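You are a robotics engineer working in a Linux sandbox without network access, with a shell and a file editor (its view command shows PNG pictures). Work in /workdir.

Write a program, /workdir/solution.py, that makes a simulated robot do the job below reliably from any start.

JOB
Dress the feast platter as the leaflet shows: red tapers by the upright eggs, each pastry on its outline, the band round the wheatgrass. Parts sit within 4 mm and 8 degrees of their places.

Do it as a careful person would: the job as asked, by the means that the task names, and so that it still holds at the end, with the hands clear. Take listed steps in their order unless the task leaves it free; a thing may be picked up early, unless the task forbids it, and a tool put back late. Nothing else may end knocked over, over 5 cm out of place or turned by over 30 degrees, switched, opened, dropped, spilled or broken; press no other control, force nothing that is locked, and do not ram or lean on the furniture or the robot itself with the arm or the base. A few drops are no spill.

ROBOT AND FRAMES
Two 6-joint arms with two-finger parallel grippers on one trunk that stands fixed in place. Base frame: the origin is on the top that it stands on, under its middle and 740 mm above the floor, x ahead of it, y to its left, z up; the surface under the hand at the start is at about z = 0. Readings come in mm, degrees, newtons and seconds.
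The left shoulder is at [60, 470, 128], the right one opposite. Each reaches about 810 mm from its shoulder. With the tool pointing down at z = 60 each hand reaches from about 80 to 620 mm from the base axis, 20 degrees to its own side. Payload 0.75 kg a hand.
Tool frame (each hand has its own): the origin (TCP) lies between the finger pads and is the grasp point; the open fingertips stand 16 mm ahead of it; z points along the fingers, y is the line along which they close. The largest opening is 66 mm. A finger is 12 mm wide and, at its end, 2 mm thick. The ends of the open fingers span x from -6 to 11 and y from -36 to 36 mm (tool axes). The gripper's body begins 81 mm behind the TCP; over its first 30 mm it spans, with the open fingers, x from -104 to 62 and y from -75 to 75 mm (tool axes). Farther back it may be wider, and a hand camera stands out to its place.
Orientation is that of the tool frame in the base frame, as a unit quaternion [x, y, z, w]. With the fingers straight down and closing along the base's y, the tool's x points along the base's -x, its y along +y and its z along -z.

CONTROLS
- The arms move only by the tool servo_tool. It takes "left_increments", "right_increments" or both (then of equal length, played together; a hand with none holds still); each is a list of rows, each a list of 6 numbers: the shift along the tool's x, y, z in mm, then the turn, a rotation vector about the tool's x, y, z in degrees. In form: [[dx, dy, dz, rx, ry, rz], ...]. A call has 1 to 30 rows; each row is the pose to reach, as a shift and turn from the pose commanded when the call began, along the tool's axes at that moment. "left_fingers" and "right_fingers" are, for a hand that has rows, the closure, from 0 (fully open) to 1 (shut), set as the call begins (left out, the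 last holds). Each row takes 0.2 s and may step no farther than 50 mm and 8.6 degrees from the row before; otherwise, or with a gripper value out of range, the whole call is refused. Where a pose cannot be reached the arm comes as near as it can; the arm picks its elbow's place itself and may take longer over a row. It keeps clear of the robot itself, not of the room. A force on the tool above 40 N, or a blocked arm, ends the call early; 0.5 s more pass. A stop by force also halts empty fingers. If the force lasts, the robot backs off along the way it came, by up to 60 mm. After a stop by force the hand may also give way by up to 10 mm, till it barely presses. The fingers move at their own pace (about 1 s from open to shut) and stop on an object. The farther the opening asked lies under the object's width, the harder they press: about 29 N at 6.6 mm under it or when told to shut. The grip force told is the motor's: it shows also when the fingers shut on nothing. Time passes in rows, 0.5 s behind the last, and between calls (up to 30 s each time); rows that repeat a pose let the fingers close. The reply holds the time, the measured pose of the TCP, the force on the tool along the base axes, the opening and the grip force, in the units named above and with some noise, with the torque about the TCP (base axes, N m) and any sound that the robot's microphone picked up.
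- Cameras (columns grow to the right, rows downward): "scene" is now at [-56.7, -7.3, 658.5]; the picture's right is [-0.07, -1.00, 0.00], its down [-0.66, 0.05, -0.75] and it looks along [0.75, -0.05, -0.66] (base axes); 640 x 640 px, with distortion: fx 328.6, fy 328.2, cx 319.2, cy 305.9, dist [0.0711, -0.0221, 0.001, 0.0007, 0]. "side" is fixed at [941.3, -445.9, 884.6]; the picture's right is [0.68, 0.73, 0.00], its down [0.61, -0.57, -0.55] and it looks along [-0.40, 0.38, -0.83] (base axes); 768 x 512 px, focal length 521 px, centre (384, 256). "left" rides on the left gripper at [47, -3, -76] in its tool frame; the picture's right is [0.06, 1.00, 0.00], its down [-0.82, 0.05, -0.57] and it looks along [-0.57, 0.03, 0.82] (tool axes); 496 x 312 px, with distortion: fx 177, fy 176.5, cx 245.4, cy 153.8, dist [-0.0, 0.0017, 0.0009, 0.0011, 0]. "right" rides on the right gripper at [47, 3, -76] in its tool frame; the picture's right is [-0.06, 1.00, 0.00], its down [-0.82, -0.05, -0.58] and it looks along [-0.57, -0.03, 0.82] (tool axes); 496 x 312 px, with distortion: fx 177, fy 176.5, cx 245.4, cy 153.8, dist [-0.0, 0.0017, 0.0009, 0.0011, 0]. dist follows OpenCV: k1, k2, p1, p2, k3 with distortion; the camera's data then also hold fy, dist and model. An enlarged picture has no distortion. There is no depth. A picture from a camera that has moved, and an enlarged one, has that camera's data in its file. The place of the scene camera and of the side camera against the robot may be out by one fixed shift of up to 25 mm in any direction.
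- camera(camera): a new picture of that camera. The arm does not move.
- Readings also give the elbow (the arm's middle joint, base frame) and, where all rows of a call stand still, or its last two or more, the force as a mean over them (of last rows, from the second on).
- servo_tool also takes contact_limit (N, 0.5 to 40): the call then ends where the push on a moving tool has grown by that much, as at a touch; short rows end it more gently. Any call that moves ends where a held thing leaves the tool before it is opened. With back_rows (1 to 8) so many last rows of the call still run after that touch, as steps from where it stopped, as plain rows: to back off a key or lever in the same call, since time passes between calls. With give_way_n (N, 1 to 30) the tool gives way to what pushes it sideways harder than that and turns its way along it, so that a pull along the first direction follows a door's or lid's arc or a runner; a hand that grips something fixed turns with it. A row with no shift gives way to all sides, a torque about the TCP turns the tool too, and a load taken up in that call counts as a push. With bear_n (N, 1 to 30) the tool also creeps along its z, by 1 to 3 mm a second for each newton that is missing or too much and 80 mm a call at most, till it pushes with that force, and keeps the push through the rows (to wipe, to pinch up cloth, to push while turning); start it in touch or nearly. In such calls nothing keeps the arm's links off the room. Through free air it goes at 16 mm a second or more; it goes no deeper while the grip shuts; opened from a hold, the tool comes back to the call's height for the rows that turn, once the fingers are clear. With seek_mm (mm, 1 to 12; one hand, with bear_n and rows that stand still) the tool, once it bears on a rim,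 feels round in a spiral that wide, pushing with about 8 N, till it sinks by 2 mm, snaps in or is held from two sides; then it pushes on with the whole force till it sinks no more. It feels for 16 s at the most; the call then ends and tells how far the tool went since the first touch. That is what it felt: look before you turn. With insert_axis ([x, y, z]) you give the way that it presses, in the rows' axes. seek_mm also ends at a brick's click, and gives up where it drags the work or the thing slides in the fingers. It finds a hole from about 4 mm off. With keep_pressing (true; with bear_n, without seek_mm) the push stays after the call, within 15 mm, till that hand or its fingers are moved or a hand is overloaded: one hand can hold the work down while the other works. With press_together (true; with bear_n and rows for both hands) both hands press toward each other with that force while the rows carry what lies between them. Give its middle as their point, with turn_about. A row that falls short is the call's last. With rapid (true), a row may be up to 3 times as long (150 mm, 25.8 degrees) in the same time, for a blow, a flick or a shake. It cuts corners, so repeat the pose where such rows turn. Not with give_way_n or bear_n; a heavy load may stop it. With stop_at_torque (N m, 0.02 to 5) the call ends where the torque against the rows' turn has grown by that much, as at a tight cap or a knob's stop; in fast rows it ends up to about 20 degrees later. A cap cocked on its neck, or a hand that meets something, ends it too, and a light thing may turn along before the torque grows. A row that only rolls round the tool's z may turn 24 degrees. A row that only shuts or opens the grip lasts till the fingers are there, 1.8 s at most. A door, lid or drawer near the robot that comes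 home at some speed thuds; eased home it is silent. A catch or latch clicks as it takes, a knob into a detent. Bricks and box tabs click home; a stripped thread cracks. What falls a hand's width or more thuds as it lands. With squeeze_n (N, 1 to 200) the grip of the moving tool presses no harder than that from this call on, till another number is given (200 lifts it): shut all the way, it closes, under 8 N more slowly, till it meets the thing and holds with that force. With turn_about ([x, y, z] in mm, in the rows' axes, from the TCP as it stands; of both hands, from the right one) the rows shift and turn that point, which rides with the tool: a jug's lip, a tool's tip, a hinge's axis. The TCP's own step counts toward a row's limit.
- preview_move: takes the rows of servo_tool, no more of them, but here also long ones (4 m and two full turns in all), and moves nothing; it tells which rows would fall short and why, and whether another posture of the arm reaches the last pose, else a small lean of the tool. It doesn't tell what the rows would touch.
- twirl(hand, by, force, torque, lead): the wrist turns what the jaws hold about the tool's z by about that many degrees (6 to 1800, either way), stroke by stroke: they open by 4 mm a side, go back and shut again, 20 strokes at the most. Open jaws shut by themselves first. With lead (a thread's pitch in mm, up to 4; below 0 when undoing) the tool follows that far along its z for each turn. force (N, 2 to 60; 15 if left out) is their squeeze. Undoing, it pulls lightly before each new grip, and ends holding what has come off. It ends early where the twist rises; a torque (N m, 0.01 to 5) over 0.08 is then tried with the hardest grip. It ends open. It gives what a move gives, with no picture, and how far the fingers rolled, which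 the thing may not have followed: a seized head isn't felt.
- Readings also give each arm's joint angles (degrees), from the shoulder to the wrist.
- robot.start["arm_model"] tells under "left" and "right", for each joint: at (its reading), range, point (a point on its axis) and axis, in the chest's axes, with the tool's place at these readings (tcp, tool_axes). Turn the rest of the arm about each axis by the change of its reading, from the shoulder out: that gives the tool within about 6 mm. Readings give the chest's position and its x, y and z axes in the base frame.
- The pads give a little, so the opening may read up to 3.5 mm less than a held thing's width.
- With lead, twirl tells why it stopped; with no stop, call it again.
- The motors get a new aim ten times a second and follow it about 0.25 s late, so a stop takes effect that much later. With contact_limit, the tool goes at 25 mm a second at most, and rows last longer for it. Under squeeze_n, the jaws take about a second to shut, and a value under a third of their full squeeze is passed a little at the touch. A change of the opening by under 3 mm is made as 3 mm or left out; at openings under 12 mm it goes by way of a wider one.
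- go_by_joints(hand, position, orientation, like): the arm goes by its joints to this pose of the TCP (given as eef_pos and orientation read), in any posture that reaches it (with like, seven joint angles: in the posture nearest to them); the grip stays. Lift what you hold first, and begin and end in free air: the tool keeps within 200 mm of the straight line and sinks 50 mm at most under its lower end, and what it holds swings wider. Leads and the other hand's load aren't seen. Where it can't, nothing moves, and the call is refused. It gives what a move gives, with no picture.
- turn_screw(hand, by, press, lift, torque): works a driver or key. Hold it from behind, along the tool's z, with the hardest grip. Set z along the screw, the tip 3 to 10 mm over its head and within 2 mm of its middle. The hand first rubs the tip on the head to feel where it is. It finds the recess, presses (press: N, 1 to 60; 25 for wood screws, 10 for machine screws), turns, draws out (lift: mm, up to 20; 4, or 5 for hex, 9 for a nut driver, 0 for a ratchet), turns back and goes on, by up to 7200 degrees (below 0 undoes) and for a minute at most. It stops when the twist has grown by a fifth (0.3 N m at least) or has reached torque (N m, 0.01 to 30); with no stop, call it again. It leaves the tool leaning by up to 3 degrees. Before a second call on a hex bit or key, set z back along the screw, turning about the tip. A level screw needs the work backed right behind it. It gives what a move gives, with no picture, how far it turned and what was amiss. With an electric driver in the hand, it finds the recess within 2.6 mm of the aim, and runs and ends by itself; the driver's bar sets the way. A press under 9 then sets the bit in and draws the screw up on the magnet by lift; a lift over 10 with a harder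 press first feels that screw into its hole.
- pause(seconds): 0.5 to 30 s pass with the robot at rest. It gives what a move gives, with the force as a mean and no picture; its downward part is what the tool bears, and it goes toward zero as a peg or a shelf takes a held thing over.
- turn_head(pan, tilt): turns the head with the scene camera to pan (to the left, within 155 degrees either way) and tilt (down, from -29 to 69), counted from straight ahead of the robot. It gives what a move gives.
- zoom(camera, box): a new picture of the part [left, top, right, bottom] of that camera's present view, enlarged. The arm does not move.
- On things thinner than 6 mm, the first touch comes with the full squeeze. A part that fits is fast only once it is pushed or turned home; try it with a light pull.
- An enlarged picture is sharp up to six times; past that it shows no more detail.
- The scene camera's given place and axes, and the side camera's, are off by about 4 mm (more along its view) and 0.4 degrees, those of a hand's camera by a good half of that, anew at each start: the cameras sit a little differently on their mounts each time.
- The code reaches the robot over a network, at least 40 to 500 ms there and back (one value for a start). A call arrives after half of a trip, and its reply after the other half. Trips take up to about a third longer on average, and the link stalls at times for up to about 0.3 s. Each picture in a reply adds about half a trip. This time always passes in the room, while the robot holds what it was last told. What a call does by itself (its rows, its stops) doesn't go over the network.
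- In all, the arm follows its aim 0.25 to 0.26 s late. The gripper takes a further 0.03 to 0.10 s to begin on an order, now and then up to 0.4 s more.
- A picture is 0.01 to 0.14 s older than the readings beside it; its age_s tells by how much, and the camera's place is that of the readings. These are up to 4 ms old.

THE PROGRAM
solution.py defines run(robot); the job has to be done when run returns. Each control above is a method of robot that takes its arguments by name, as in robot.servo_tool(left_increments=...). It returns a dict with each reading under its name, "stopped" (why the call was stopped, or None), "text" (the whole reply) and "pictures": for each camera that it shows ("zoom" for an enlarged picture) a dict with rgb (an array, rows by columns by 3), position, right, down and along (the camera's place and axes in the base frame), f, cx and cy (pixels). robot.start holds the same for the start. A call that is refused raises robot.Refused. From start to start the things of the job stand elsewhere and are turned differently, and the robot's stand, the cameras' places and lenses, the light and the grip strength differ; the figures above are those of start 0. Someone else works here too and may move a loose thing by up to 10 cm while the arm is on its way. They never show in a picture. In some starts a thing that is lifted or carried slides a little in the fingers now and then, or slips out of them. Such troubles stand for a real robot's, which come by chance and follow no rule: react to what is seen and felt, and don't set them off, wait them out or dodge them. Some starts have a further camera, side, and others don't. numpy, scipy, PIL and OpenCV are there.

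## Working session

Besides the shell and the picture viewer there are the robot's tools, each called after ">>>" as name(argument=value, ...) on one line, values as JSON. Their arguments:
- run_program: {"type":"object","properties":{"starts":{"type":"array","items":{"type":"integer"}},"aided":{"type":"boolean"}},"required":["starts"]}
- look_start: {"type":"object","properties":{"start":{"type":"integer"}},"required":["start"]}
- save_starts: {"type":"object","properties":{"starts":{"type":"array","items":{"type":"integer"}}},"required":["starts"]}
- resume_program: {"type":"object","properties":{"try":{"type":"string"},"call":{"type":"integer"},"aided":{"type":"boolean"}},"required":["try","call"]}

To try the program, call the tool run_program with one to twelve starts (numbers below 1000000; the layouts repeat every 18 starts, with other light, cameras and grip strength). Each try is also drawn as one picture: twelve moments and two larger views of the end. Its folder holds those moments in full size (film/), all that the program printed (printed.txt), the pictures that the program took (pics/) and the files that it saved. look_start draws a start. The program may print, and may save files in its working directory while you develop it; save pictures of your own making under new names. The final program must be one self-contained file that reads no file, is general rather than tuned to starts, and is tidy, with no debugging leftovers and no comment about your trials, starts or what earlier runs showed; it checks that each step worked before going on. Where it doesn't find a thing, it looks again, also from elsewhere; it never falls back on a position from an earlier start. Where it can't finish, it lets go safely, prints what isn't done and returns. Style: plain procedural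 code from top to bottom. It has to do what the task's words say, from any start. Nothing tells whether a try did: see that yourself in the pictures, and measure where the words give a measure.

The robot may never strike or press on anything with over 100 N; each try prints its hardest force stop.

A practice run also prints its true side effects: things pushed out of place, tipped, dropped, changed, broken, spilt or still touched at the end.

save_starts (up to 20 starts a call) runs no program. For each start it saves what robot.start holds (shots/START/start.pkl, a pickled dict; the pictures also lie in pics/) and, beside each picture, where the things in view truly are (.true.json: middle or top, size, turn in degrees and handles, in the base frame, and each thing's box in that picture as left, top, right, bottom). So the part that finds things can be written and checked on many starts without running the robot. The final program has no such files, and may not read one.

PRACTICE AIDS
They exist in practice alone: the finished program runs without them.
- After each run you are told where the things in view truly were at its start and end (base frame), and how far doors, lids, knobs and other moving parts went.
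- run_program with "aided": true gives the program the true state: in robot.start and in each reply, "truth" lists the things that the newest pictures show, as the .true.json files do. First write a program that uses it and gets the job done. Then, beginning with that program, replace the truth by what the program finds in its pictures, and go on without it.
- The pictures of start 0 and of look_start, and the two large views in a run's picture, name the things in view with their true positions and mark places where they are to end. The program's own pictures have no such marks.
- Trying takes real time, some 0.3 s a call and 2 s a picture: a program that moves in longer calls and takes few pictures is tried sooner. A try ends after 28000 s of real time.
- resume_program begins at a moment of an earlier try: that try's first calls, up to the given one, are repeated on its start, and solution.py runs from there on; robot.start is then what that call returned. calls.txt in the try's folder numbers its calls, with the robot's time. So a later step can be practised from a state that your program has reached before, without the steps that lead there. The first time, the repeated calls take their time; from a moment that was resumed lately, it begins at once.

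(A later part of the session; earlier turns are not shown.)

```bash
cd /workdir && cat src/p7_act.py
```

```text
# ---------------------------------------------------------------- taking and putting down

def holding(hand):
    return ARM[hand]["gap"] > KINDS[ARM[hand]["held"]["kind"]]["width"] - 8


def glide(robot, goals, pace=10, free=True):
    """Move one or both hands in a straight line."""
    stopped = drive(robot, {hand: line(hand, tool(hand), goal, pace) for hand, goal in goals.items()}, free)
    if stopped:
        raise Trouble(f"a move was stopped: {stopped}")


def forms_of(thing):
    """The kinds as which a thing may be taken."""
    sort = sort_of(thing["kind"])
    if sort not in PASTRIES or not thing.get("perched") or any(ARM[hand]["held"] is thing for hand in HANDS):
        return [thing["kind"]]
    return [kind for kind in PASTRIES if sort_of(kind) == sort and (kind in FALLEN or thing["pose"][2, 2] > UPRIGHT)]


def planned(hand, thing, slots):
    """The next move with the thing: towards one of the slots or, with none given, to a free spot."""
    forms, held = forms_of(thing), ARM[hand]["held"] is thing
    spots = free_spots(hand, forms[0], obstacles(thing))
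    ways = [(kind, [WORLD["platter"] @ slot for slot in slots] or spots) for kind in forms if kind in LOOSE]
    if forms[-1] in FALLEN:
        ways += [(kind, goals) for goals in tumbling_poses(thing, spots) for kind in forms if kind in FALLEN]
    if held:
        ways.append((thing["kind"], [shift(z=5) @ spot for spot in spots]))
    for kind, goals in ways:
        thing["kind"] = kind
        move = plan_move(hand, thing, goals)
        if move:
            return move
    thing["kind"] = forms[0]
    move = not held and plan_twist(hand, thing)
    if not move:
        raise Trouble(f"no way was found to move the {thing['kind']}")
    return move


def check_held(robot, hand, measure=True):
    """Whether the thing is held as it was; trouble where it is gone."""
    thing = ARM[hand]["held"]
    thing["pose"] = tool(hand) @ thing["in_hand"]
    if not holding(hand):
        raise Trouble(f"the {thing['kind']} is not in the hand")
    return thing["kind"] in FALLEN or not has_slid(robot, hand, measure)


def descend(robot, hand, pose, rise):
    """Bring the empty hand down to the pose from that far above it."""
    for height, tolerance in ((max(22, rise - 55), 1.5), (0, 1.0)):
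        glide(robot, {hand: shift(z=height) @ pose})
        if norm(settle(robot, hand, shift(z=height) @ pose, PAD, tolerance, 1.3 * tolerance)) > 4.5:
            raise Trouble(f"the {hand} hand did not get to its place")


def twist(robot, hand, thing, move):
    """Turn a pastry without lifting it; the next look tells how it lies then."""
    descend(robot, hand, move["take"], 35)
    forget(thing)
    fingers(robot, {hand: 0}, 3, rows=8)
    steps = zip(move["path"], move["path"][1:])
    drive(robot, {hand: [q for start, end in steps for q in line(hand, start, end, 4, 4)]}, free=False)
    fingers(robot, {hand: move["opening"]}, rows=7)
    glide(robot, {hand: within_reach(hand, shift(z=35) @ tool(hand))}, free=False)
    anchor(robot, hand)


def take(robot, hand, thing, move):
    """Grip the thing from above it and lift it."""
    kind, way = thing["kind"], HANDLING[thing["kind"]]
    descend(robot, hand, move["take"], way["rise"])
    fingers(robot, {hand: 0}, way["squeeze"], rows=8)
    off_centre = apply(inv(tool(hand)) @ move["take"], PAD)[1]
    thing["in_hand"], ARM[hand]["held"] = shift(y=-off_centre) @ inv(tool(hand)) @ thing["pose"], thing
    if not holding(hand):
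        raise Trouble(f"the fingers missed the {kind}")
    glide(robot, {hand: shift(z=way["carry"]) @ move["take"]}, 8)
    check_held(robot, hand)


def lower(robot, hand, goal, height, expected):
    """Bring the held thing to a height over the goal; returns whether it got there unmoved in the fingers."""
    thing = ARM[hand]["held"]
    sideways, tries = (1.3, 6) if height > 5 else (2.0, 3)
    target = shift(z=height) @ twin(thing["kind"], goal, thing["pose"]) @ inv(thing["in_hand"])
    change = to_row(inv(shift(z=height) @ expected) @ target)
    if norm(change[:3]) > 9 or norm(change[3:]) > 9 or joint_margin(hand, joints_for(hand, target)) < -4:
        return False
    glide(robot, {hand: target}, 7)
    off = settle(robot, hand, target, thing["in_hand"][:3, 3], 0.6 * sideways, 1.6, tries)
    return check_held(robot, hand, False) and norm(off[:2]) < sideways and -3 < off[2] < (4.5 if height < 5 else 3)


def put(robot, hand, slots):
    """Put the held thing in one of the slots, or on a free spot from where it can be taken better."""
    thing = ARM[hand]["held"]
    way = HANDLING[thing["kind"]]
    for _ in range(4):
        move, before = planned(hand, thing, slots), WORLD["platter"]
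        travel(robot, hand, shift(z=way["carry"]) @ move["put"])
        find_platter(robot)
        goal = WORLD["platter"] @ inv(before) @ move["goal"] if on_platter(move["goal"]) else move["goal"]
        check_held(robot, hand)
        if all(lower(robot, hand, goal, height, move["put"]) for height in way["stops"]):
            break
    else:
        raise Trouble(f"the {thing['kind']} could not be lined up")
    fingers(robot, {hand: max(move["release"], ARM[hand]["gap"] + 6)})
    thing["pose"], thing["perched"], ARM[hand]["held"] = resting(thing["kind"], thing["pose"]), False, None
    if thing["kind"] in FALLEN:
        forget(thing)
        glide(robot, {hand: within_reach(hand, tool(hand) @ shift(z=-35))}, 5)
    glide(robot, {hand: within_reach(hand, shift(z=way["rise"]) @ tool(hand))})


# ---------------------------------------------------------------- turning the platter

RIM_OPENING, RIM_BACK = 16, shift(z=-28)
RIM_WAYS = list(itertools.product(range(0, 360, 8), (0, 7, 14), (-90, 90)))
RIM_GRIPS = np.array([turn("z", angle) @ shift(165.3, 0, 8) @ turn("y", lean) @ grip((0, 0, 0), yaw)
                      for angle, lean, yaw in RIM_WAYS])


def rim_holds(hand, poses):
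    """Where this hand can pinch the rim and follow it through the platter's poses: cost, bearing and grip."""
    things = [thing for thing in scenery() if thing["kind"] != "platter"]
    scenes = [np.vstack([placed_balls(thing["kind"], pose @ inv(poses[0]) @ thing["pose"] if on_platter(thing["pose"])
                                      else thing["pose"]) for thing in things]) for pose in poses]
    tools = poses[:, None] @ RIM_GRIPS
    q = joints_for(hand, tools)
    margin = np.minimum(joint_margin(hand, q), joint_margin(hand, joints_for(hand, tools @ RIM_BACK)))
    holds, whims = [], whim(len(RIM_GRIPS)) / 2
    for k in np.nonzero((margin.min(0) > 1) & (np.abs(np.diff(q, axis=0)).max((0, 2)) < 40))[0]:
        room, height = np.min([hand_room(pose, RIM_OPENING, balls) for pose, balls in zip(tools[:, k], scenes)], 0)
        if room > 4 and height > 2 and min(arm_room(hand, *step) for step in zip(q[:, k], scenes)) > 8:
            cost = ramp(room, 12, 4) + ramp(margin[:, k].min(), 10, 0) + RIM_WAYS[k][1] / 20 + whims[k]
            holds.append((cost, RIM_WAYS[k][0], RIM_GRIPS[k]))
    return holds


def turned(angle, shares):
    """The platter's poses as it is turned and, where the way is free, eased back towards its own spot."""
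    way = WORLD["home"][:3, 3] - WORLD["platter"][:3, 3]
    way *= min(1, 30 / max(norm(way), 1))
    for thing in WORLD["things"]:
        balls = placed_balls(thing["kind"], thing["pose"])
        if not on_platter(thing["pose"]) and np.min(
                norm((balls[:, :3] - WORLD["platter"][:3, 3] - way)[:, :2], axis=1) - balls[:, 3]) < 172:
            way *= 0
    return frame(np.outer(shares, way)) @ WORLD["platter"] @ turn("z", angle * shares)


def plan_stroke(angle):
    """The first of as few equal strokes as will turn the platter by the angle, and each hand's grip for it."""
    for count in range(1 + int(abs(angle) // 95), 12):
        poses = turned(angle / count, np.linspace(0, 1, 9))
        pairs = [(left[0] + right[0] + ramp((right[1] - left[1]) % 360, 140, 95), left[2], right[2])
                 for left, right in itertools.product(*[rim_holds(hand, poses) for hand in HANDS])
                 if 95 < (right[1] - left[1]) % 360 < 220]
        if pairs:
            return angle / count, dict(zip(HANDS, min(pairs, key=lambda pair: pair[0])[1:]))
    raise Trouble("the platter's rim cannot be held")


def stroke(robot, angle, grips):
    """Pinch the rim with both hands, turn the platter about its middle and let go."""
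    before = WORLD["platter"]
    for hand in HANDS if angle > 0 else HANDS[::-1]:
        travel(robot, hand, before @ grips[hand] @ RIM_BACK, RIM_OPENING)
    find_platter(robot)
    start = WORLD["platter"]
    if norm(to_row(inv(before) @ start)) > 4:
        return 0.0
    glide(robot, {hand: start @ grips[hand] for hand in HANDS}, 7)
    if max(norm(settle(robot, hand, start @ grips[hand], PAD, 1.2, 1.5)) for hand in HANDS) > 5:
        raise Trouble("a hand did not get to the platter's rim")
    fingers(robot, dict.fromkeys(HANDS, 0), 15)
    if not all(3 < ARM[hand]["gap"] < 11 for hand in HANDS):
        raise Trouble("a hand missed the platter's rim")
    shares = np.linspace(0, 1, 5 + int(abs(angle) / 3))[1:]
    poses = turned(angle, shares - 0.12 * np.sin(2 * np.pi * shares))
    stopped = drive(robot, {hand: list(joints_for(hand, poses @ grips[hand])) for hand in HANDS}, free=False)
    now, then = (np.array([apply(hold(hand), PAD) for hand in HANDS]) for hold in (tool, grips.get))
    pose = turn("z", heading(now[1] - now[0]) - heading(then[1] - then[0]))
    move_platter(shift(*(now.mean(0) - apply(pose, then.mean(0)))[:2], FLOOR) @ pose)
    fingers(robot, dict.fromkeys(HANDS, RIM_OPENING))
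    glide(robot, {hand: tool(hand) @ RIM_BACK for hand in HANDS}, free=not stopped)
    for hand in HANDS if stopped else ():
        anchor(robot, hand)
    find_platter(robot)
    gained = wrap(heading(WORLD["platter"][:3, 0]) - heading(start[:3, 0]))
    if stopped and gained / angle < 0.3:
        raise Trouble(f"turning the platter was stopped: {stopped}")
    return gained


def turn_platter(robot, angle):
    for _ in range(7):
        if abs(angle) < 6:
            return
        angle -= stroke(robot, *plan_stroke(angle))
    raise Trouble("the platter did not turn")


# ---------------------------------------------------------------- the job

EASY = 2.6


def slot_costs(hand, slots, angle):
    """How awkward each slot would be with the platter turned by the angle; those on the hand's side are handier."""
    now = WORLD["platter"]
    move_platter(now @ turn("z", angle))
    balls = obstacles(*[thing for thing in WORLD["things"] if on_platter(thing["pose"]) and not in_place(thing)])
    costs = np.array([ease(hand, kind, WORLD["platter"] @ slot, balls)
                      + EASY * ramp(SIDE[hand] * WORLD["platter"][1, :3] @ slot[:3, 3] + norm(slot[:2, 3]), 75, 105)
                      for kind, slot in slots])
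    move_platter(now)
    return costs


def best_turn(hand, slots):
    """The turn that brings the most slots within easy reach for the fewest strokes."""
    def gain(angle):
        costs = slot_costs(hand, slots, angle)
        handy = costs[costs < EASY]
        return np.sum(EASY + 2 - handy) / (1 + abs(angle) / 120) - min(costs.min(), 99) / 100
    return max((angle for angle in range(-170, 181, 10) if abs(angle) > 15), key=gain)


def clear_platter(robot, thing):
    """Take a thing that lies astray on the platter to its place or off the platter, turning it within reach."""
    kind, hand = thing["kind"], KINDS[thing["kind"]]["hand"]
    lying = [(form, inv(WORLD["platter"]) @ thing["pose"]) for form in forms_of(thing)]
    if not bring_round(robot, hand, lying, 3):
        slots = open_slots([kind] if kind in next_step() else [])
        handy = [slot for (_, slot), cost in zip(slots, slot_costs(hand, slots, 0)) if cost < EASY]
        transfer(robot, hand, thing, handy)


def bring_round(robot, hand, slots, allowance=0):
    """Turn the platter if none of the slots is handy and one can be made so; returns whether it was turned."""
    now = slot_costs(hand, slots, 0).min()
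    angle = best_turn(hand, slots) if now > EASY + allowance else 0
    if angle and slot_costs(hand, slots, angle).min() < now - 0.5:
        turn_platter(robot, angle)
        return True
    return False


def transfer(robot, hand, thing, slots):
    """Look at the thing from close by and, unless it proves to be in place, make the next move with it."""
    above = shift(z=HANDLING[thing["kind"]]["rise"])
    move = planned(hand, thing, slots)
    travel(robot, hand, above @ move["take"], move["opening"])
    inspect(robot, hand, thing)
    if in_place(thing):
        return
    move, thing["seated"] = planned(hand, thing, slots), False
    travel(robot, hand, above @ move["take"], move["opening"])
    if "put" in move:
        take(robot, hand, thing, move)
        put(robot, hand, slots)
    else:
        twist(robot, hand, thing, move)


def choices_of(kinds):
    """The things that could fill an open slot, each with either hand, easiest first."""
    things = [thing for thing in WORLD["things"] if sort_of(thing["kind"]) in kinds and not in_place(thing)]
    choices = [(min(ease(hand, thing["kind"], thing["pose"], obstacles(thing)), 12) + 3 * thing.get("tries", 0)
                + 20 * (hand != KINDS[kinds[0]]["hand"]) + 30 * (thing["pose"][1, 3] * SIDE[hand] > 120)
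                + 4 * (thing["kind"] in FALLEN) + norm((thing["pose"] - WORLD["platter"])[:2, 3]) / 80, hand, thing)
               for thing in things if open_slots([sort_of(thing["kind"])]) for hand in HANDS]
    return [choice[1:] for choice in sorted(choices, key=lambda choice: choice[0])]


def advance(robot, kinds):
    """Put one more thing of these kinds in its place, or turn the platter so that one can be."""
    astray = [thing for thing in WORLD["things"] if on_platter(thing["pose"]) and not in_place(thing)]
    if astray and WORLD["doubt"] < 4:
        clear_platter(robot, astray[0])
        return
    wanted = open_slots(kinds)[0][0]
    if not choices_of(kinds) and WORLD["doubt"] > 1.5:
        WORLD["mirages"] = [mirage for mirage in WORLD["mirages"] if sort_of(mirage[0]) != wanted]
        look_around(robot, wanted, WORLD["boards"][HANDS.index(KINDS[wanted]["hand"])][:3, 3], 8)
    choices = choices_of(kinds)
    if not choices:
        raise Trouble(f"the {wanted} was not found")
    hand, thing = choices[0]
    tries = thing.get("tries", 0)
    things = [other for its_hand, other in choices if its_hand == hand and other.get("tries", 0) <= tries]
    slots = [] if thing["kind"] in FALLEN else open_slots({other["kind"] for other in things})
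    if slots:
        if bring_round(robot, hand, slots):
            return
        costs = slot_costs(hand, slots, 0)
        kind = slots[np.argmin(costs)][0]
        thing = next(other for other in things if other["kind"] == kind)
        slots = [slot for (its, slot), cost in zip(slots, costs) if its == kind and cost <= max(EASY, costs.min())]
    thing["tries"] = thing.get("tries", 0) + 1
    if thing["tries"] > 3:
        distrust(thing)
    transfer(robot, hand, thing, slots)
    thing["tries"] = 0


def park(robot):
    for hand in HANDS:
        if norm(tool(hand)[:3, 3] - PARK[hand][:3, 3]) > 40:
            travel(robot, hand, PARK[hand])


def attempt(robot, action, *arguments):
    """Do something that may fail; returns whether it worked."""
    try:
        action(robot, *arguments)
        return True
    except (Trouble, robot.Refused) as trouble:
        print(f"Trouble: {trouble}")
        return False


def drop_low(robot, hand):
    """Let the held thing go from as low as it can be brought just here."""
    thing = ARM[hand]["held"]
    load, balls, pose = placed_balls(thing["kind"], thing["in_hand"]), obstacles(), tool(hand)
    while room_at(hand, joints_for(hand, shift(z=-2) @ pose), ARM[hand]["gap"], balls, load) > 1 and pose[2, 3] > 0:
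        pose = shift(z=-2) @ pose
    glide(robot, {hand: pose})


def withdraw(robot, hand):
    """Open the hand, take it straight up from whatever may lie under it, and park it."""
    if norm(tool(hand)[:3, 3] - PARK[hand][:3, 3]) > 40:
        fingers(robot, {hand: min(66, ARM[hand]["gap"] + 10)})
        for height in (140, 230):
            glide(robot, {hand: lifted(hand, tool(hand), height)})
            if travel(robot, hand, PARK[hand], must=height > 140):
                break
    anchor(robot, hand)


def let_go(robot):
    """After trouble: set down what is held, open the hands and take them away."""
    for hand in HANDS:
        thing = ARM[hand]["held"]
        if thing is not None:
            fingers(robot, {hand: 0})
            if holding(hand):
                attempt(robot, put, hand, [])
        if ARM[hand]["held"] is not None:
            if holding(hand):
                attempt(robot, drop_low, hand)
            thing["pose"], ARM[hand]["held"], WORLD["dropped"] = tool(hand) @ thing["in_hand"], None, True
            forget(thing)
        attempt(robot, withdraw, hand)


def prepare(robot):
    park(robot)
    for hand in HANDS:
        anchor(robot, hand)
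    if "home" not in WORLD:
        level_world(robot)
        WORLD["home"] = WORLD["platter"]
    find_furniture(robot)
    for hand in HANDS:
        survey(robot, True)
        calibrate(robot, hand)


def off_home():
    return wrap(heading(WORLD["home"][:3, 0]) - heading(WORLD["platter"][:3, 0]))


def work(robot):
    """Look how things stand and do what comes next."""
    park(robot)
    if WORLD["doubt"] > 0:
        attempt(robot, find_furniture)
    if WORLD.pop("dropped", False):
        find_platter(robot)
        hunt(robot, *WORLD["lost"][-1])
    survey(robot, WORLD["doubt"] >= 1)
    while WORLD["lost"]:
        look_around(robot, *WORLD["lost"].pop(), 3)
    WORLD["step"] = next_step()
    if WORLD["step"]:
        advance(robot, WORLD["step"])
    elif abs(off_home()) > 6:
        turn_platter(robot, off_home())
    else:
        WORLD["finished"] = True


def run(robot):
    take_stock(robot)
    if not any(attempt(robot, prepare) for _ in range(3)):
        let_go(robot)
        print("Not done: nothing was put on the platter.")
        return
    fewest = len(open_slots(LOOSE))
    for _ in range(90):
        worked = attempt(robot, work)
        if not worked:
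            let_go(robot)
        WORLD["doubt"] = 0 if len(open_slots(LOOSE)) < fewest else WORLD["doubt"] + (0.3 if worked else 1)
        fewest = min(fewest, len(open_slots(LOOSE)))
        if WORLD["finished"] or (WORLD["doubt"] > PATIENCE and not WORLD["step"]):
            break
        if WORLD["doubt"] > PATIENCE:
            WORLD.update(abandoned=WORLD["abandoned"] + [WORLD["step"]], doubt=0)
    attempt(robot, park)
    undone = [f"{len(open_slots([kind]))} x {kind} not in place" for kind in LOOSE if open_slots([kind])]
    undone += ["the platter is not turned back"] * int(abs(off_home()) > 10)
    print("Not done: " + "; ".join(undone) + "." if undone else "The platter is dressed.")
```

```bash
cd /workdir && cat src/p3c_world.py src/p3d_hunt.py
```

```text
# ---------------------------------------------------------------- keeping track of the table

STRIPS = (-570, -430, -290, -150, -10, 110, 230, 360, 480)
FLAT, UPRIGHT = np.cos(np.radians([5, 41]))
# For a thing in a fitting: how high it sits, the height on it at which it is held, and its play there.
SEATS = {("egg", "cup"): (3.3, 25, 4), ("egg", "ring"): (2, 25, 0.6), ("band", "pot"): (36, 0, 2.5),
         ("pot", "collar"): (0, 3, 0.5), ("red taper", "socket"): (0, 7, 0.4), ("yellow taper", "socket"): (0, 7, 0.4)}
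LIKENESS = {"pot": 0.27, "red taper": 0.5, "yellow taper": 0.47, "band": 0.36, "egg": 0.5, "pakhlava": 0.45,
            "shekerbura": 0.42, "platter": 0.4, **dict.fromkeys(FALLEN, 0.4)}


def ground(points, margin=0.0):
    """Height of the table, board or platter under the points."""
    height = np.where(norm(points[..., :2] - WORLD["platter"][:2, 3], axis=-1) < 163 + margin, FLOOR, 0.0)
    for board in WORLD["boards"]:
        inside = np.all(np.abs((points - board[:3, 3]) @ board[:3, :2]) < BOARD_HALF + margin, -1)
        height = np.where(inside, BOARD_TOP, height)
    return height


def on_platter(pose, platter=None):
    return norm(pose[:2, 3] - (WORLD["platter"] if platter is None else platter)[:2, 3]) < 160


def scenery(*but):
    """All that stands on the table, but for the given things and those in a hand."""
    platter = WORLD["platter"]
    fittings = ([dict(kind="platter", pose=platter), dict(kind="collar", pose=platter)]
                + [dict(kind="ring", pose=platter @ turn("z", a) @ shift(122)) for a in (60, 180, 300)]
                + [dict(kind="socket", pose=platter @ turn("z", a) @ shift(65)) for a in range(0, 360, 60)])
    but += tuple(ARM[hand]["held"] for hand in HANDS)
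    return [thing for thing in WORLD["fixed"] + fittings + WORLD["things"] if not any(thing is one for one in but)]


def obstacles(*but):
    return np.vstack([placed_balls(thing["kind"], thing["pose"]) for thing in scenery(*but)])


def seat(kind, pose):
    """Where the thing sits in a fitting: its point that is held there, where that belongs, and the play."""
    for other in scenery() if kind == "egg" or pose[2, 2] > 0.9 else ():
        if (kind, other["kind"]) in SEATS:
            height, held_at, play = SEATS[kind, other["kind"]]
            place = apply(other["pose"], [0, 0, height + held_at])
            if norm((apply(pose, [0, 0, held_at]) - place)[:2]) < (8 if kind == "pot" else 13):
                return [0, 0, held_at], place, play
    return None


def sunk_in(kind, pose, others):
    """How deep a thing at this pose would lie in each of the balls."""
    mine = placed_balls(kind, pose)
    return np.max(mine[:, 3:] + others[:, 3] - norm(mine[:, None, :3] - others[:, :3], axis=-1), 0)


def downhill(kind, pose):
    """The way that a pastry may slope off a board's edge, or nothing where the ground is flat."""
    if kind not in PASTRIES:
        return None
    ring = circle(38, 0, 36)
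    heights = ground(ring + pose[:3, 3])
    return heading(-heights @ ring) if np.ptp(heights) > 5 else None


def resting(kind, pose):
    if downhill(kind, pose) is not None:
        level = min(ground(pose[:3, 3] + circle(38, 0, 36)), key=lambda height: abs(height - pose[2, 3]))
        return shift(*pose[:2, 3], level) @ turn("z", heading(pose[:3, 0])) if pose[2, 2] > FLAT else pose
    fitting = seat(kind, pose)
    return shift(z=fitting[1][2] - apply(pose, fitting[0])[2] if fitting else -height_over_ground(kind, pose)) @ pose


def along_ray(view, kind, pose, rise):
    """The pose that lies so much higher and looks the same from this camera."""
    ray = middle_of(kind, pose) - view["pose"][:3, 3]
    return frame(ray * rise / min(ray[2], -1)) @ pose


def set_down(view, kind, pose):
    for _ in range(2):
        pose = along_ray(view, kind, pose, resting(kind, pose)[2, 3] - pose[2, 3])
    return resting(kind, pose)


def flat_sight(view, kind, guesses, span, others=(), parts=None):
    return sight(view, kind, guesses, span, lambda pose: belief(kind, pose, [9, 9, 0.01, 0.01, 0.01, 4]), others, parts)


def find_furniture(robot):
    """Find the leaflet's stand and both boards, and with them the holders, cups, tea things and the table's edge."""
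    found = []
    for kind, x, y, yaws in (("leaflet", 290, 0, range(-30, 31, 2)), ("board", 490, 290, range(-10, 11)),
                             ("board", 490, -350, range(-10, 11))):
        for span in (110, 220):
            view = look(robot, "scene", around((x - 100 * (kind == "leaflet"), y), 150 + span))
            seen = flat_sight(view, kind, [shift(x, y) @ turn("z", yaw) for yaw in yaws], span, found[:1])
            if seen["agreement"] > 0.22:
                break
        else:
            raise Trouble(f"the {kind} was not found")
        found.append(seen)
    leaflet, left, right = (seen["pose"] for seen in found)
    WORLD["boards"] = [left, right]
    WORLD.setdefault("edge", min(left[0, 3], right[0, 3]) + 230)
    WORLD["fixed"] = ([dict(kind="leaflet", pose=leaflet), WORLD.setdefault("tea", dict(kind="tea things", pose=left))]
                      + [dict(kind="cup", pose=right @ shift(100, y, BOARD_TOP)) for y in (-78, 0, 78)]
                      + [dict(kind="holder", pose=right @ shift(x, y - 1, BOARD_TOP))
                         for x in (-114, -61) for y in (-75, 0, 75)])


def leanings(view, kind, pose):
    """The pose, or for a pastry by a board's edge the ways that it may lie there."""
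    way, found = downhill(kind, pose), []
    if way is None:
        return [pose]
    level = frame(pose[:3, 3]) @ turn("z", heading(pose[:3, 0]))
    skew = wrap(way - heading(WORLD["boards"][0][:3, 0]), 90)
    slopes = itertools.product((way - skew, way)[:1 + (abs(skew) > 12)], (9, 18, 27), [0])
    for way, tilt, lowest in [(0, 0, BOARD_TOP), (0, 0, 0), *slopes]:
        lean = spun(kind, level, [tilt], turn("z", way)[:3, :3], "y")[0]
        lean = along_ray(view, kind, lean, lowest - apply(lean, KINDS[kind]["body"])[:, 2].min())
        if (ground(lean[:3, 3], 3 if lowest > FLOOR else -5) > FLOOR) == (lowest > FLOOR):
            found.append(lean)
    return found or [pose]


def resting_belief(kind, pose):
    """What is expected of a thing that rests somewhere about this pose."""
    if downhill(kind, pose) is not None:
        return belief(kind, pose, [8, 8, 0.4, 1.5, 1.5, 15] if pose[2, 2] > FLAT else [8, 8, 1.5, 4, 4, 15])
    if seat(kind, pose):
        (point, place, play), rough = seat(kind, pose), belief(kind, pose, [8, 8, 8, 4, 4, 15])
        return lambda trial: np.r_[rough(trial), (apply(trial, point) - place) / [play, play, 0.7]]
    tilt = 1.0 if pose[2, 2] > 0.999 and not on_platter(pose) else 4.0
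    return belief(kind, pose, [8, 8, 8, tilt, tilt, 15], grounded=True)


def resting_sight(view, kind, guesses, span, others):
    return sight(view, kind, [set_down(view, kind, guess) for guess in guesses], span,
                 lambda pose: resting_belief(kind, set_down(view, kind, pose)), others)


def convincing(seen, share=1.0, visible=0.25):
    return seen["agreement"] > share * LIKENESS[seen["kind"]] and seen["visible"] > visible and seen["colouring"] > 0.5


def spun(kind, pose, angles, axes=np.eye(3), axis="z"):
    """The pose turned about its middle by each of the angles."""
    pivot = frame(middle_of(kind, pose), axes)
    return [pivot @ turn(axis, angle) @ inv(pivot) @ pose for angle in angles]


def attitudes(kind, fallen):
    """The ways a thing may rest."""
    if kind in PASTRIES:
        return [turn("z", yaw) for yaw in range(0, 180 if kind == "pakhlava" else 360, 15)]
    lying = [turn("z", yaw) @ turn("y", {"egg": 101, "pot": 97}.get(kind, 90))
             for yaw in range(0, 360, 10 if "taper" in kind else 20)]
    return [np.eye(4)] + lying * (fallen or kind == "egg")


def askew(pose, tilt):
    """The ways that an egg may lie in a cup or ring at this tilt."""
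    upright = frame(middle_of("egg", pose) - KINDS["egg"]["middle"])
    return [spun("egg", upright, [tilt], turn("z", yaw)[:3, :3], "y")[0] for yaw in range(0, 360, 30)]


def missing(kind):
    return KINDS[sort_of(kind)]["count"] - sum(sort_of(thing["kind"]) == sort_of(kind) for thing in WORLD["things"])


def overlaps(kind, pose, limit):
    """Whether a thing at this pose would lie inside one that is known."""
    return any(sunk_in(kind, pose, placed_balls(other["kind"], other["pose"])).max() > limit
               for other in WORLD["things"]
               if norm(other["pose"][:3, 3] - pose[:3, 3]) < 130 and {kind, other["kind"]} != {"pot", "band"})


def framed(view, kind, pose):
    return not hidden(view, apply(pose, KINDS[kind]["body"]), []).any()


def admit(seen):
    """Add a sighting to the things known, unless it is weak, lies where nothing can or has proved false before."""
    kind, pose = seen["kind"], seen["pose"]
    false = any(kind == its and norm(middle_of(kind, pose) - place) < 9 for its, place in WORLD["mirages"])
    share = 1.1 if kind == "shekerbura" else 1.0 if on_platter(pose) else 0.82
    weak = not convincing(seen, share + 0.3 * ramp(seen["visible"], 0.6, 0.25))
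    beyond = middle_of(kind, pose)[0] > WORLD["edge"] + 15 or abs(pose[1, 3]) > 620
    if not missing(kind) or weak or false or beyond or overlaps(kind, pose, 5.5):
        return False
    WORLD["things"].append(seen)
    return True


def rough_poses(view, kind, centres, fallen):
    """Where near the centres the picture roughly resembles a thing of this kind; best first."""
    tint = KINDS[kind]["parts"][0]["tint"]
    level = [shift(z=7 - apply(pose, KINDS[kind]["body"])[:, 2].min()) @ pose for pose in attitudes(kind, fallen)]
    poses = [frame([*centre, 0] - middle_of(kind, pose) * [1, 1, 0]) @ pose for centre in centres for pose in level]
    rough = candidates(view, [piece for piece in KINDS[kind]["parts"] if piece["normals"] is None], poses, 65, 1.5,
                       [thing for thing in WORLD["things"] if KINDS[thing["kind"]]["parts"][0]["tint"] is tint])
    return [pose for pose in rough[:400] if framed(view, kind, pose)]


def merit(seen):
    """Ranks rival sightings of one thing."""
    return seen["agreement"] + 0.12 * seen["pose"][2, 2] + 0.2 * (seen["colouring"] > 0.5)


def search(view, kind, centres, fallen):
    """Add the things of this kind that show near the centres and are not known yet."""
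    rough, failures = rough_poses(view, kind, centres, fallen), 0
    while rough and missing(kind) and failures < 4:
        alike = [norm(middle_of(kind, pose) - middle_of(kind, rough[0])) < 14 for pose in rough]
        here, rough = list(itertools.compress(rough, alike)), [pose for pose, same in zip(rough, alike) if not same]
        if overlaps(kind, here[0], 8):
            continue
        if kind in PASTRIES:
            tries = [(spun(kind, lean, range(0, 180 if kind == "pakhlava" else 360, 6), lean[:3, :3]), 13)
                     for lean in leanings(view, kind, here[0])]
        else:
            tries = [(spun(kind, pose, (0, -7, 7)), 5) for upright in (True, False)
                     for pose in [pose for pose in here if (pose[2, 2] > 0.7) == upright][:2]]
        failures += not admit(max((resting_sight(view, kind, *trial, scenery()) for trial in tries), key=merit))


def forget(thing):
    WORLD["things"] = [other for other in WORLD["things"] if other is not thing]
    WORLD["lost"].append((sort_of(thing["kind"]), middle_of(thing["kind"], thing["pose"])))


def distrust(thing):
    """Forget the thing, and do not take what shows there for it again."""
    forget(thing)
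    WORLD["mirages"].append((thing["kind"], middle_of(thing["kind"], thing["pose"])))
    raise Trouble(f"the {thing['kind']} is not as it seemed")


def recheck(view):
    """Confirm, follow or forget each known thing that the picture should show.

    What was once seen to sit in its fitting on the platter stays there as long as its colours show.
    """
    for thing in [thing for thing in scenery() if sort_of(thing["kind"]) in LOOSE]:
        kind, pose, others = thing["kind"], thing["pose"], scenery(thing)
        bodies = blockers(view, kind, pose, others)
        edges = framed(view, kind, pose) and all_edges(view, pose, KINDS[kind]["parts"], 1.2, bodies)
        if not edges or edges["clear"].mean() < 0.3:
            continue
        borne, thing["view"] = agreement(edges, pose), view
        shows = on_platter(pose) and colouring(view, kind, pose, others) > 0.5
        if borne < 1.3 * LIKENESS[kind] and not (shows and thing.get("seated") and kind not in PASTRIES):
            seen = not thing.get("perched") and resting_sight(view, kind, spun(kind, pose, (0, -6, 6)), 8, others)
            if seen and convincing(seen, 0.9) and seen["agreement"] > borne + 0.12:
                thing.update(seen)
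            elif borne < 0.55 * LIKENESS[kind] and edges["clear"].mean() > 0.45 and not (shows and in_place(thing)):
                forget(thing)
        thing["seated"] = in_place(thing)


def move_platter(pose):
    for thing in scenery():
        if sort_of(thing["kind"]) in LOOSE and on_platter(thing["pose"]):
            thing["pose"] = pose @ inv(WORLD["platter"]) @ thing["pose"]
    WORLD["platter"] = pose


def find_platter(robot, wide=True):
    """Follow the platter, with what lies on it; returns the picture, or nothing where it is not found nearby."""
    for span, yaws in ((10, (0, -3, 3)), (140, range(-56, 57, 4)))[:1 + wide]:
        for _ in range(2):
            before = WORLD["platter"]
            view = look(robot, "scene", around(before[:3, 3], 165 + span, 0, 60))
            others = [thing for thing in scenery() if thing["kind"] != "platter"]
            seen = flat_sight(view, "platter", spun("platter", before, yaws), span, others)
            if seen["agreement"] < LIKENESS["platter"] * (0.6 if span > 10 else 1):
                break
            move_platter(shift(*seen["pose"][:2, 3], FLOOR) @ turn("z", heading(seen["pose"][:3, 0])))
            if span == 10:
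                return view
            span, yaws = 10, (0, -3, 3)
    if wide:
        raise Trouble("the platter was not found")
    return None


def survey(robot, everywhere=False):
    """Check the platter and the side of the table that is worked from next; look all over for whatever is missing."""
    views, boards = {}, WORLD["edge"] - 222

    def strip(x, y):
        if (x, y) not in views:
            views[x, y] = look(robot, "scene", box([x - 200, x + 200], [y - 105, y + 105], [0, 100]))
            recheck(views[x, y])
        return views[x, y]

    view = find_platter(robot)
    recheck(view)
    for kind, slot in open_slots(filter(missing, LOOSE)):
        seen = resting_sight(view, kind, [WORLD["platter"] @ slot], 0, scenery())
        if not admit(seen) and kind == "egg" and seen["colouring"] > 0.9 and seen["visible"] > 0.2:
            admit(dict(seen, agreement=1, visible=1, pose=askew(WORLD["platter"] @ slot, 12)[0]))
    for thing in WORLD["things"]:
        if not on_platter(thing["pose"]) and (everywhere or sort_of(thing["kind"]) in next_step()):
            x = boards + (35 if thing["pose"][0, 3] > boards - 135 else -130)
            strip(x, min(STRIPS, key=lambda y: abs(y - thing["pose"][1, 3]) - 60 * ((x, y) in views)))
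    for (x, fallen), kind in itertools.product(((35, False), (-130, False), (35, True), (-130, True)), LOOSE):
        home = 300 if KINDS[kind]["hand"] == "left" else -350
        for y in sorted(STRIPS, key=lambda y: abs(y - home)):
            if missing(kind) and abs(y - home) < 500 and (everywhere or kind in next_step() or x > 0 and not fallen):
                search(strip(boards + x, y), kind, box(boards + x + np.array([-150, -40, 70, 170]), [y - 40, y + 40],
                                                       [0])[:, :2], fallen)


def inspect(robot, hand, thing):
    """Refine a resting thing's pose with the hand's camera; trouble where it is not there."""
    kind, pose, others = thing["kind"], thing["pose"], scenery(thing)
    view = look(robot, hand, around(middle_of(kind, pose), KINDS[kind]["radius"] + 8, 0, 2 * middle_of(kind, pose)[2]))
    if thing.get("perched"):
        close = sight(view, kind, [pose], 0, lambda guess: belief(kind, guess, [1.5, 1.5, 0.7, 1, 1, 2]), others)
        if close["agreement"] < 0.65 * LIKENESS[kind]:
            distrust(thing)
        thing["pose"] = close["pose"]
        return
    yaws = [0, -18, 18] if kind in PASTRIES and pose[2, 2] < FLAT else [0]
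    yaws += [yaw + 180 for yaw in yaws if kind == "shekerbura"]
    families = [spun(kind, lean, (0, -6, 6))
                for way in spun(kind, pose, yaws) for lean in leanings(thing["view"], kind, way)]
    if kind == "egg":
        ways = [set_down(thing["view"], kind, frame(middle_of(kind, pose) - middle_of(kind, way)) @ way)
                for way in attitudes(kind, True)]
        families += [ways[:1], ways[1:]]
        families += [askew(pose, tilt) for tilt in range(25, 180, 25) if seat(kind, pose) and pose[2, 2] < FLAT]
    best, share = (-np.inf, None, None), 0.5 if kind == "pot" and pose[2, 2] > 0.9 else 0.85
    for guesses in families:
        close = resting_sight(view, kind, guesses, 9, others)
        far = resting_sight(thing["view"], kind, [close["pose"]], 9, others)
        apart = norm(middle_of(kind, close["pose"]) - middle_of(kind, far["pose"]))
        score = close["agreement"] + far["agreement"] - apart / 12
        if convincing(close, share) and apart < 7 and score > best[0]:
            best = (score, close, far)
    if best[1] is None:
        distrust(thing)
    thing["pose"] = merged(kind, [seen for seen in best[1:] if convincing(seen, share)],
                           resting_belief(kind, resting(kind, best[1]["pose"])), hand)


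def merged(kind, sightings, surprise, trusted):
    """One pose from the sightings of a hand's camera and of the scene camera, true to the trusted one."""
    slack = [0.25 if seen["view"]["camera"] == trusted else 0.8 for seen in sightings]
    pose = sightings[0]["pose"]
    for reach in (12, 4, 2):
        pose = adjust(kind, pose, [seen["edges"] for seen in sightings], surprise, reach, slack)
    return pose


FIRM, SLACK = [1, 0.7, 1, 1, 1.2, 1.5], [3, 1, 3, 2, 6, 3]


def sight_held(view, kind, poses, span, doubt, hold):
    return sight(view, kind, poses, span, lambda rough: belief(kind, rough, doubt, hold[:3, :3]), scenery())


def support(sightings):
    """The share of all visible outline that the pictures bear out."""
    return np.average([seen["agreement"] for seen in sightings], weights=[seen["visible"] + 0.01 for seen in sightings])


def has_slid(robot, hand, measure):
    """Look whether the held thing has moved in the fingers and, if asked, measure how it sits there."""
    thing, hold = ARM[hand]["held"], tool(hand)
    kind, pose, pivot = thing["kind"], hold @ thing["in_hand"], hold @ frame(PAD)
    span = middle_of(kind, pose) + (KINDS[kind]["radius"] + 6) * box(*[(-0.8, 0.8)] * 3)
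    views = [look(robot, camera, span) for camera in (("scene",) if kind == "pot" else (hand, "scene")[:1 + measure])]
    sightings, slid = [sight_held(view, kind, [pose], 0, FIRM, hold) for view in views], False
    if support(sightings) < 1.3 * LIKENESS[kind] and sightings[0]["visible"] > 0.3:
        guesses = [pivot @ turn("y", angle) @ inv(pivot) @ pose for angle in sorted(range(-42, 43, 6), key=abs)]
        guesses += spun(kind, pose, range(-48, 49, 6), pose[:3, :3]) if kind in PASTRIES else []
        fits = [sight_held(views[0], kind, *trial, SLACK, hold) for trial in ((guesses[:3], 5), (guesses, 16))]
        first = max(fits, key=lambda seen: seen["agreement"] * min(seen["visible"], sightings[0]["visible"]))
        again = [first] + [sight_held(view, kind, [first["pose"]], 5, SLACK, hold) for view in views[1:]]
        if convincing(first, 0.85) and support(again) > support(sightings) + (0.12 if measure else 0.28):
            sightings, slid = again, True
    sightings = [seen for seen in sightings if convincing(seen, 0.7, 0.15)]
    if sightings and (measure or slid):
        pose = merged(kind, sightings, belief(kind, pose, SLACK if slid else FIRM, hold[:3, :3]), "scene")
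    thing["pose"], thing["in_hand"] = pose, inv(hold) @ pose
    return slid


# ---------------------------------------------------------------- finding what lies anyhow

VOXEL = 4.0


def orientations(kind):
    """Turns about its middle that show a thing from all sides."""
    step = 20 if kind in PASTRIES else 9
    steps = np.arange(41253 // step ** 2)
    axes = turn("z", 137.5 * steps) @ turn("y", np.degrees(np.arccos(1 - 2 * steps / len(steps))))
    spins = turn("z", np.arange(0, {"pakhlava": 180, "shekerbura": 360}.get(kind, 1), step))
    return (axes[:, None] @ spins).reshape(-1, 4, 4) @ frame(-KINDS[kind]["middle"])


def evidence(view, kind, tint, grid):
    """How far the tint stands out at the points of a grid in space, leaving out the look-alikes that are known."""
    small = straightened(view, box(*zip(grid[0, 0, 0], grid[-1, -1, -1])), 1.0, 0)
    free = np.float32(np.isfinite(small["image"][..., 0]))
    for other in WORLD["things"]:
        if look_alike(kind, other["kind"]):
            pixels = project(small, apply(other["pose"], KINDS[other["kind"]]["body"]))
            cv2.fillConvexPoly(free, cv2.convexHull(np.int32(pixels)), 0)
    values = np.float32(tint(np.nan_to_num(small["image"]))) * free
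    usual = cv2.GaussianBlur(values, (0, 0), 22) / (cv2.GaussianBlur(free, (0, 0), 22) + 0.01)
    excess = cv2.GaussianBlur((values - np.maximum(usual + 0.05, 0.35)) * free, (0, 0), 1.5)
    return np.nan_to_num(sample(excess, project(small, grid)))


def free_candidates(views, kind, place):
    """For each way up, the pose near the place where the pictures best show the thing's coats; best first."""
    edge, shape, ways = int(KINDS[kind]["radius"] / VOXEL) + 2, (27, 53, 53), KINDS[kind]["hulls"][0][:, :3]
    z, x, y = np.indices(np.add(shape, 2 * edge)) - edge
    grid = np.stack([x - 26, y - 26, z + 1], -1) * VOXEL + [*place[:2], 0]
    shown = np.float32([np.maximum(unit(view["pose"][:3, 3] - grid[edge + 6]) @ ways.T, 0) for view in views])
    windows = [sliding_window_view(np.einsum("vxyn,vzxy->nzxy", shown, [evidence(view, kind, tint, grid)
                                                                        for view in views]).copy(), shape, (1, 2, 3))
               for _, _, tint in KINDS[kind]["coats"]]
    middles, found = grid[edge:-edge, edge:-edge, edge:-edge], []
    for pose in orientations(kind):
        score = np.zeros(shape, np.float32)
        score[middles[:, 0, 0, 2] + apply(pose, KINDS[kind]["body"])[:, 2].min() < -3] = -999
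        for (points, normals, _), window in zip(KINDS[kind]["coats"], windows):
            cells = np.int32(np.round(apply(pose, points) / VOXEL)) + edge
            for way, (x, y, z) in zip(np.argmax(normals @ pose[:3, :3].T @ ways.T, 1), cells):
                score += window[way, z, x, y]
        found.append((score.max(), frame(middles[np.unravel_index(np.argmax(score), shape)]) @ pose))
    return [pose for _, pose in sorted(found, key=lambda item: -item[0])]


def free_sight(views, kind, pose):
    """Fit a thing to several pictures at once, from a rough pose and whatever it rests on."""
    bodies, parts = [blockers(view, kind, pose, scenery()) for view in views], ALL_ROUND.get(kind, KINDS[kind]["parts"])
    for reach in (6, 4, 2.5, 1.5, 1.2):
        sightings = [all_edges(view, pose, parts, reach, its) for view, its in zip(views, bodies)]
        pose = adjust(kind, pose, sightings, belief(kind, pose, [4, 4, 4, 8, 8, 8]), reach, [0.5] * len(views))
    clear = np.array([edges["clear"].sum() for edges in sightings])
    borne = clear * [agreement(edges, pose) for edges in sightings]
    share = borne.sum() / max(clear.sum(), 60) + 0.03 * min(0, height_over_ground(kind, pose) + 1.5)
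    share *= not overlaps(kind, pose, 7)
    return dict(kind=kind, pose=pose, agreement=share, worth=(share - 0.2) * clear.sum(), witnesses=np.sum(borne > 8),
                view=views[1 + np.argmax(borne[1:])])


def best_free_sight(views, kind, place):
    """The best fit from the likeliest rough poses, either way up, and from jolts of the best fits so far."""
    centre, dice = frame(KINDS[kind]["middle"]), np.random.default_rng(0)
    flips = centre @ turn("x", [0, 180]) @ inv(centre)
    fits = [free_sight(views, kind, pose @ flip) for pose in free_candidates(views, kind, place)[:8] for flip in flips]
    for k in range(40 if kind in PASTRIES else 10):
        fits.sort(key=lambda seen: -seen["worth"])
        jolt = centre @ from_row(dice.normal(0, [2, 2, 2, 7, 7, 7])) @ inv(centre) @ flips[int(k % 5 == 0)]
        fits.append(free_sight(views, kind, fits[k % 3]["pose"] @ jolt))
    best = max(fits, key=lambda seen: seen["worth"])
    return dict(best, pose=best["pose"] @ flips[int(kind == "band" and best["pose"][2, 2] < 0)])


def views_of(robot, place):
    """Pictures of a place from the nearer hand, over it and to both sides of it, and from the scene camera."""
    hand, span, views = HANDS[int(place[1] < 0)], around(place, 90, 0, 50), []
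    over = shift(*place[:2], 145) @ turn("z", heading(place - SHOULDER[hand]))
    for aside in (0, -130, 130):
        if travel(robot, hand, within_reach(hand, over @ pointing_down([20, aside, 0])), 14, must=False):
            views.append(look(robot, hand, span))
    travel(robot, hand, PARK[hand])
    return views + [look(robot, "scene", span)]


def is_perched(kind, pose):
    """Whether a thing at this pose leans on something or lies otherwise than things of its kind do."""
    tilts = [angle_between(way[:3, 2], [0, 0, 1]) for way in [pose, *attitudes(kind, True)]]
    aslant = kind != "egg" and np.abs(np.subtract(tilts[1:], tilts[0])).min() > 4.5
    return aslant or abs(resting(kind, pose)[2, 3] - pose[2, 3]) > 3


def hunt(robot, kind, place):
    """Look from several sides for a thing that lies anyhow near the place; returns whether it was found."""
    for last in (False, True):
        views = views_of(robot, place)
        seen = len(views) > 1 and best_free_sight(views, kind, place)
        if not seen or seen["agreement"] < 0.25:
            return False
        pose = shift(z=max(0, -height_over_ground(kind, seen["pose"]))) @ seen["pose"]
        sure = seen["agreement"] > 0.87 * LIKENESS[kind] and seen["witnesses"] > 1
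        if sure and (last or norm((middle_of(kind, pose) - place)[:2]) < 45):
            how = "" if kind not in PASTRIES or pose[2, 2] > UPRIGHT else "overturned "
            WORLD["things"].append(dict(seen, kind=how + kind, pose=pose, perched=is_perched(kind, pose)))
            return True
        place = middle_of(kind, pose)
    return False


def look_around(robot, kind, place, count):
    """Hunt for a thing at the place, and then at so many of the table's parts, the nearest first."""
    parts = box(WORLD["home"][0, 3] + np.array([-110, 90]), range(-460, 500, 200), [0])
    for spot in [place, *sorted(parts, key=lambda spot: norm(spot - place))[:count]]:
        if not missing(kind) or hunt(robot, kind, spot):
            break
```

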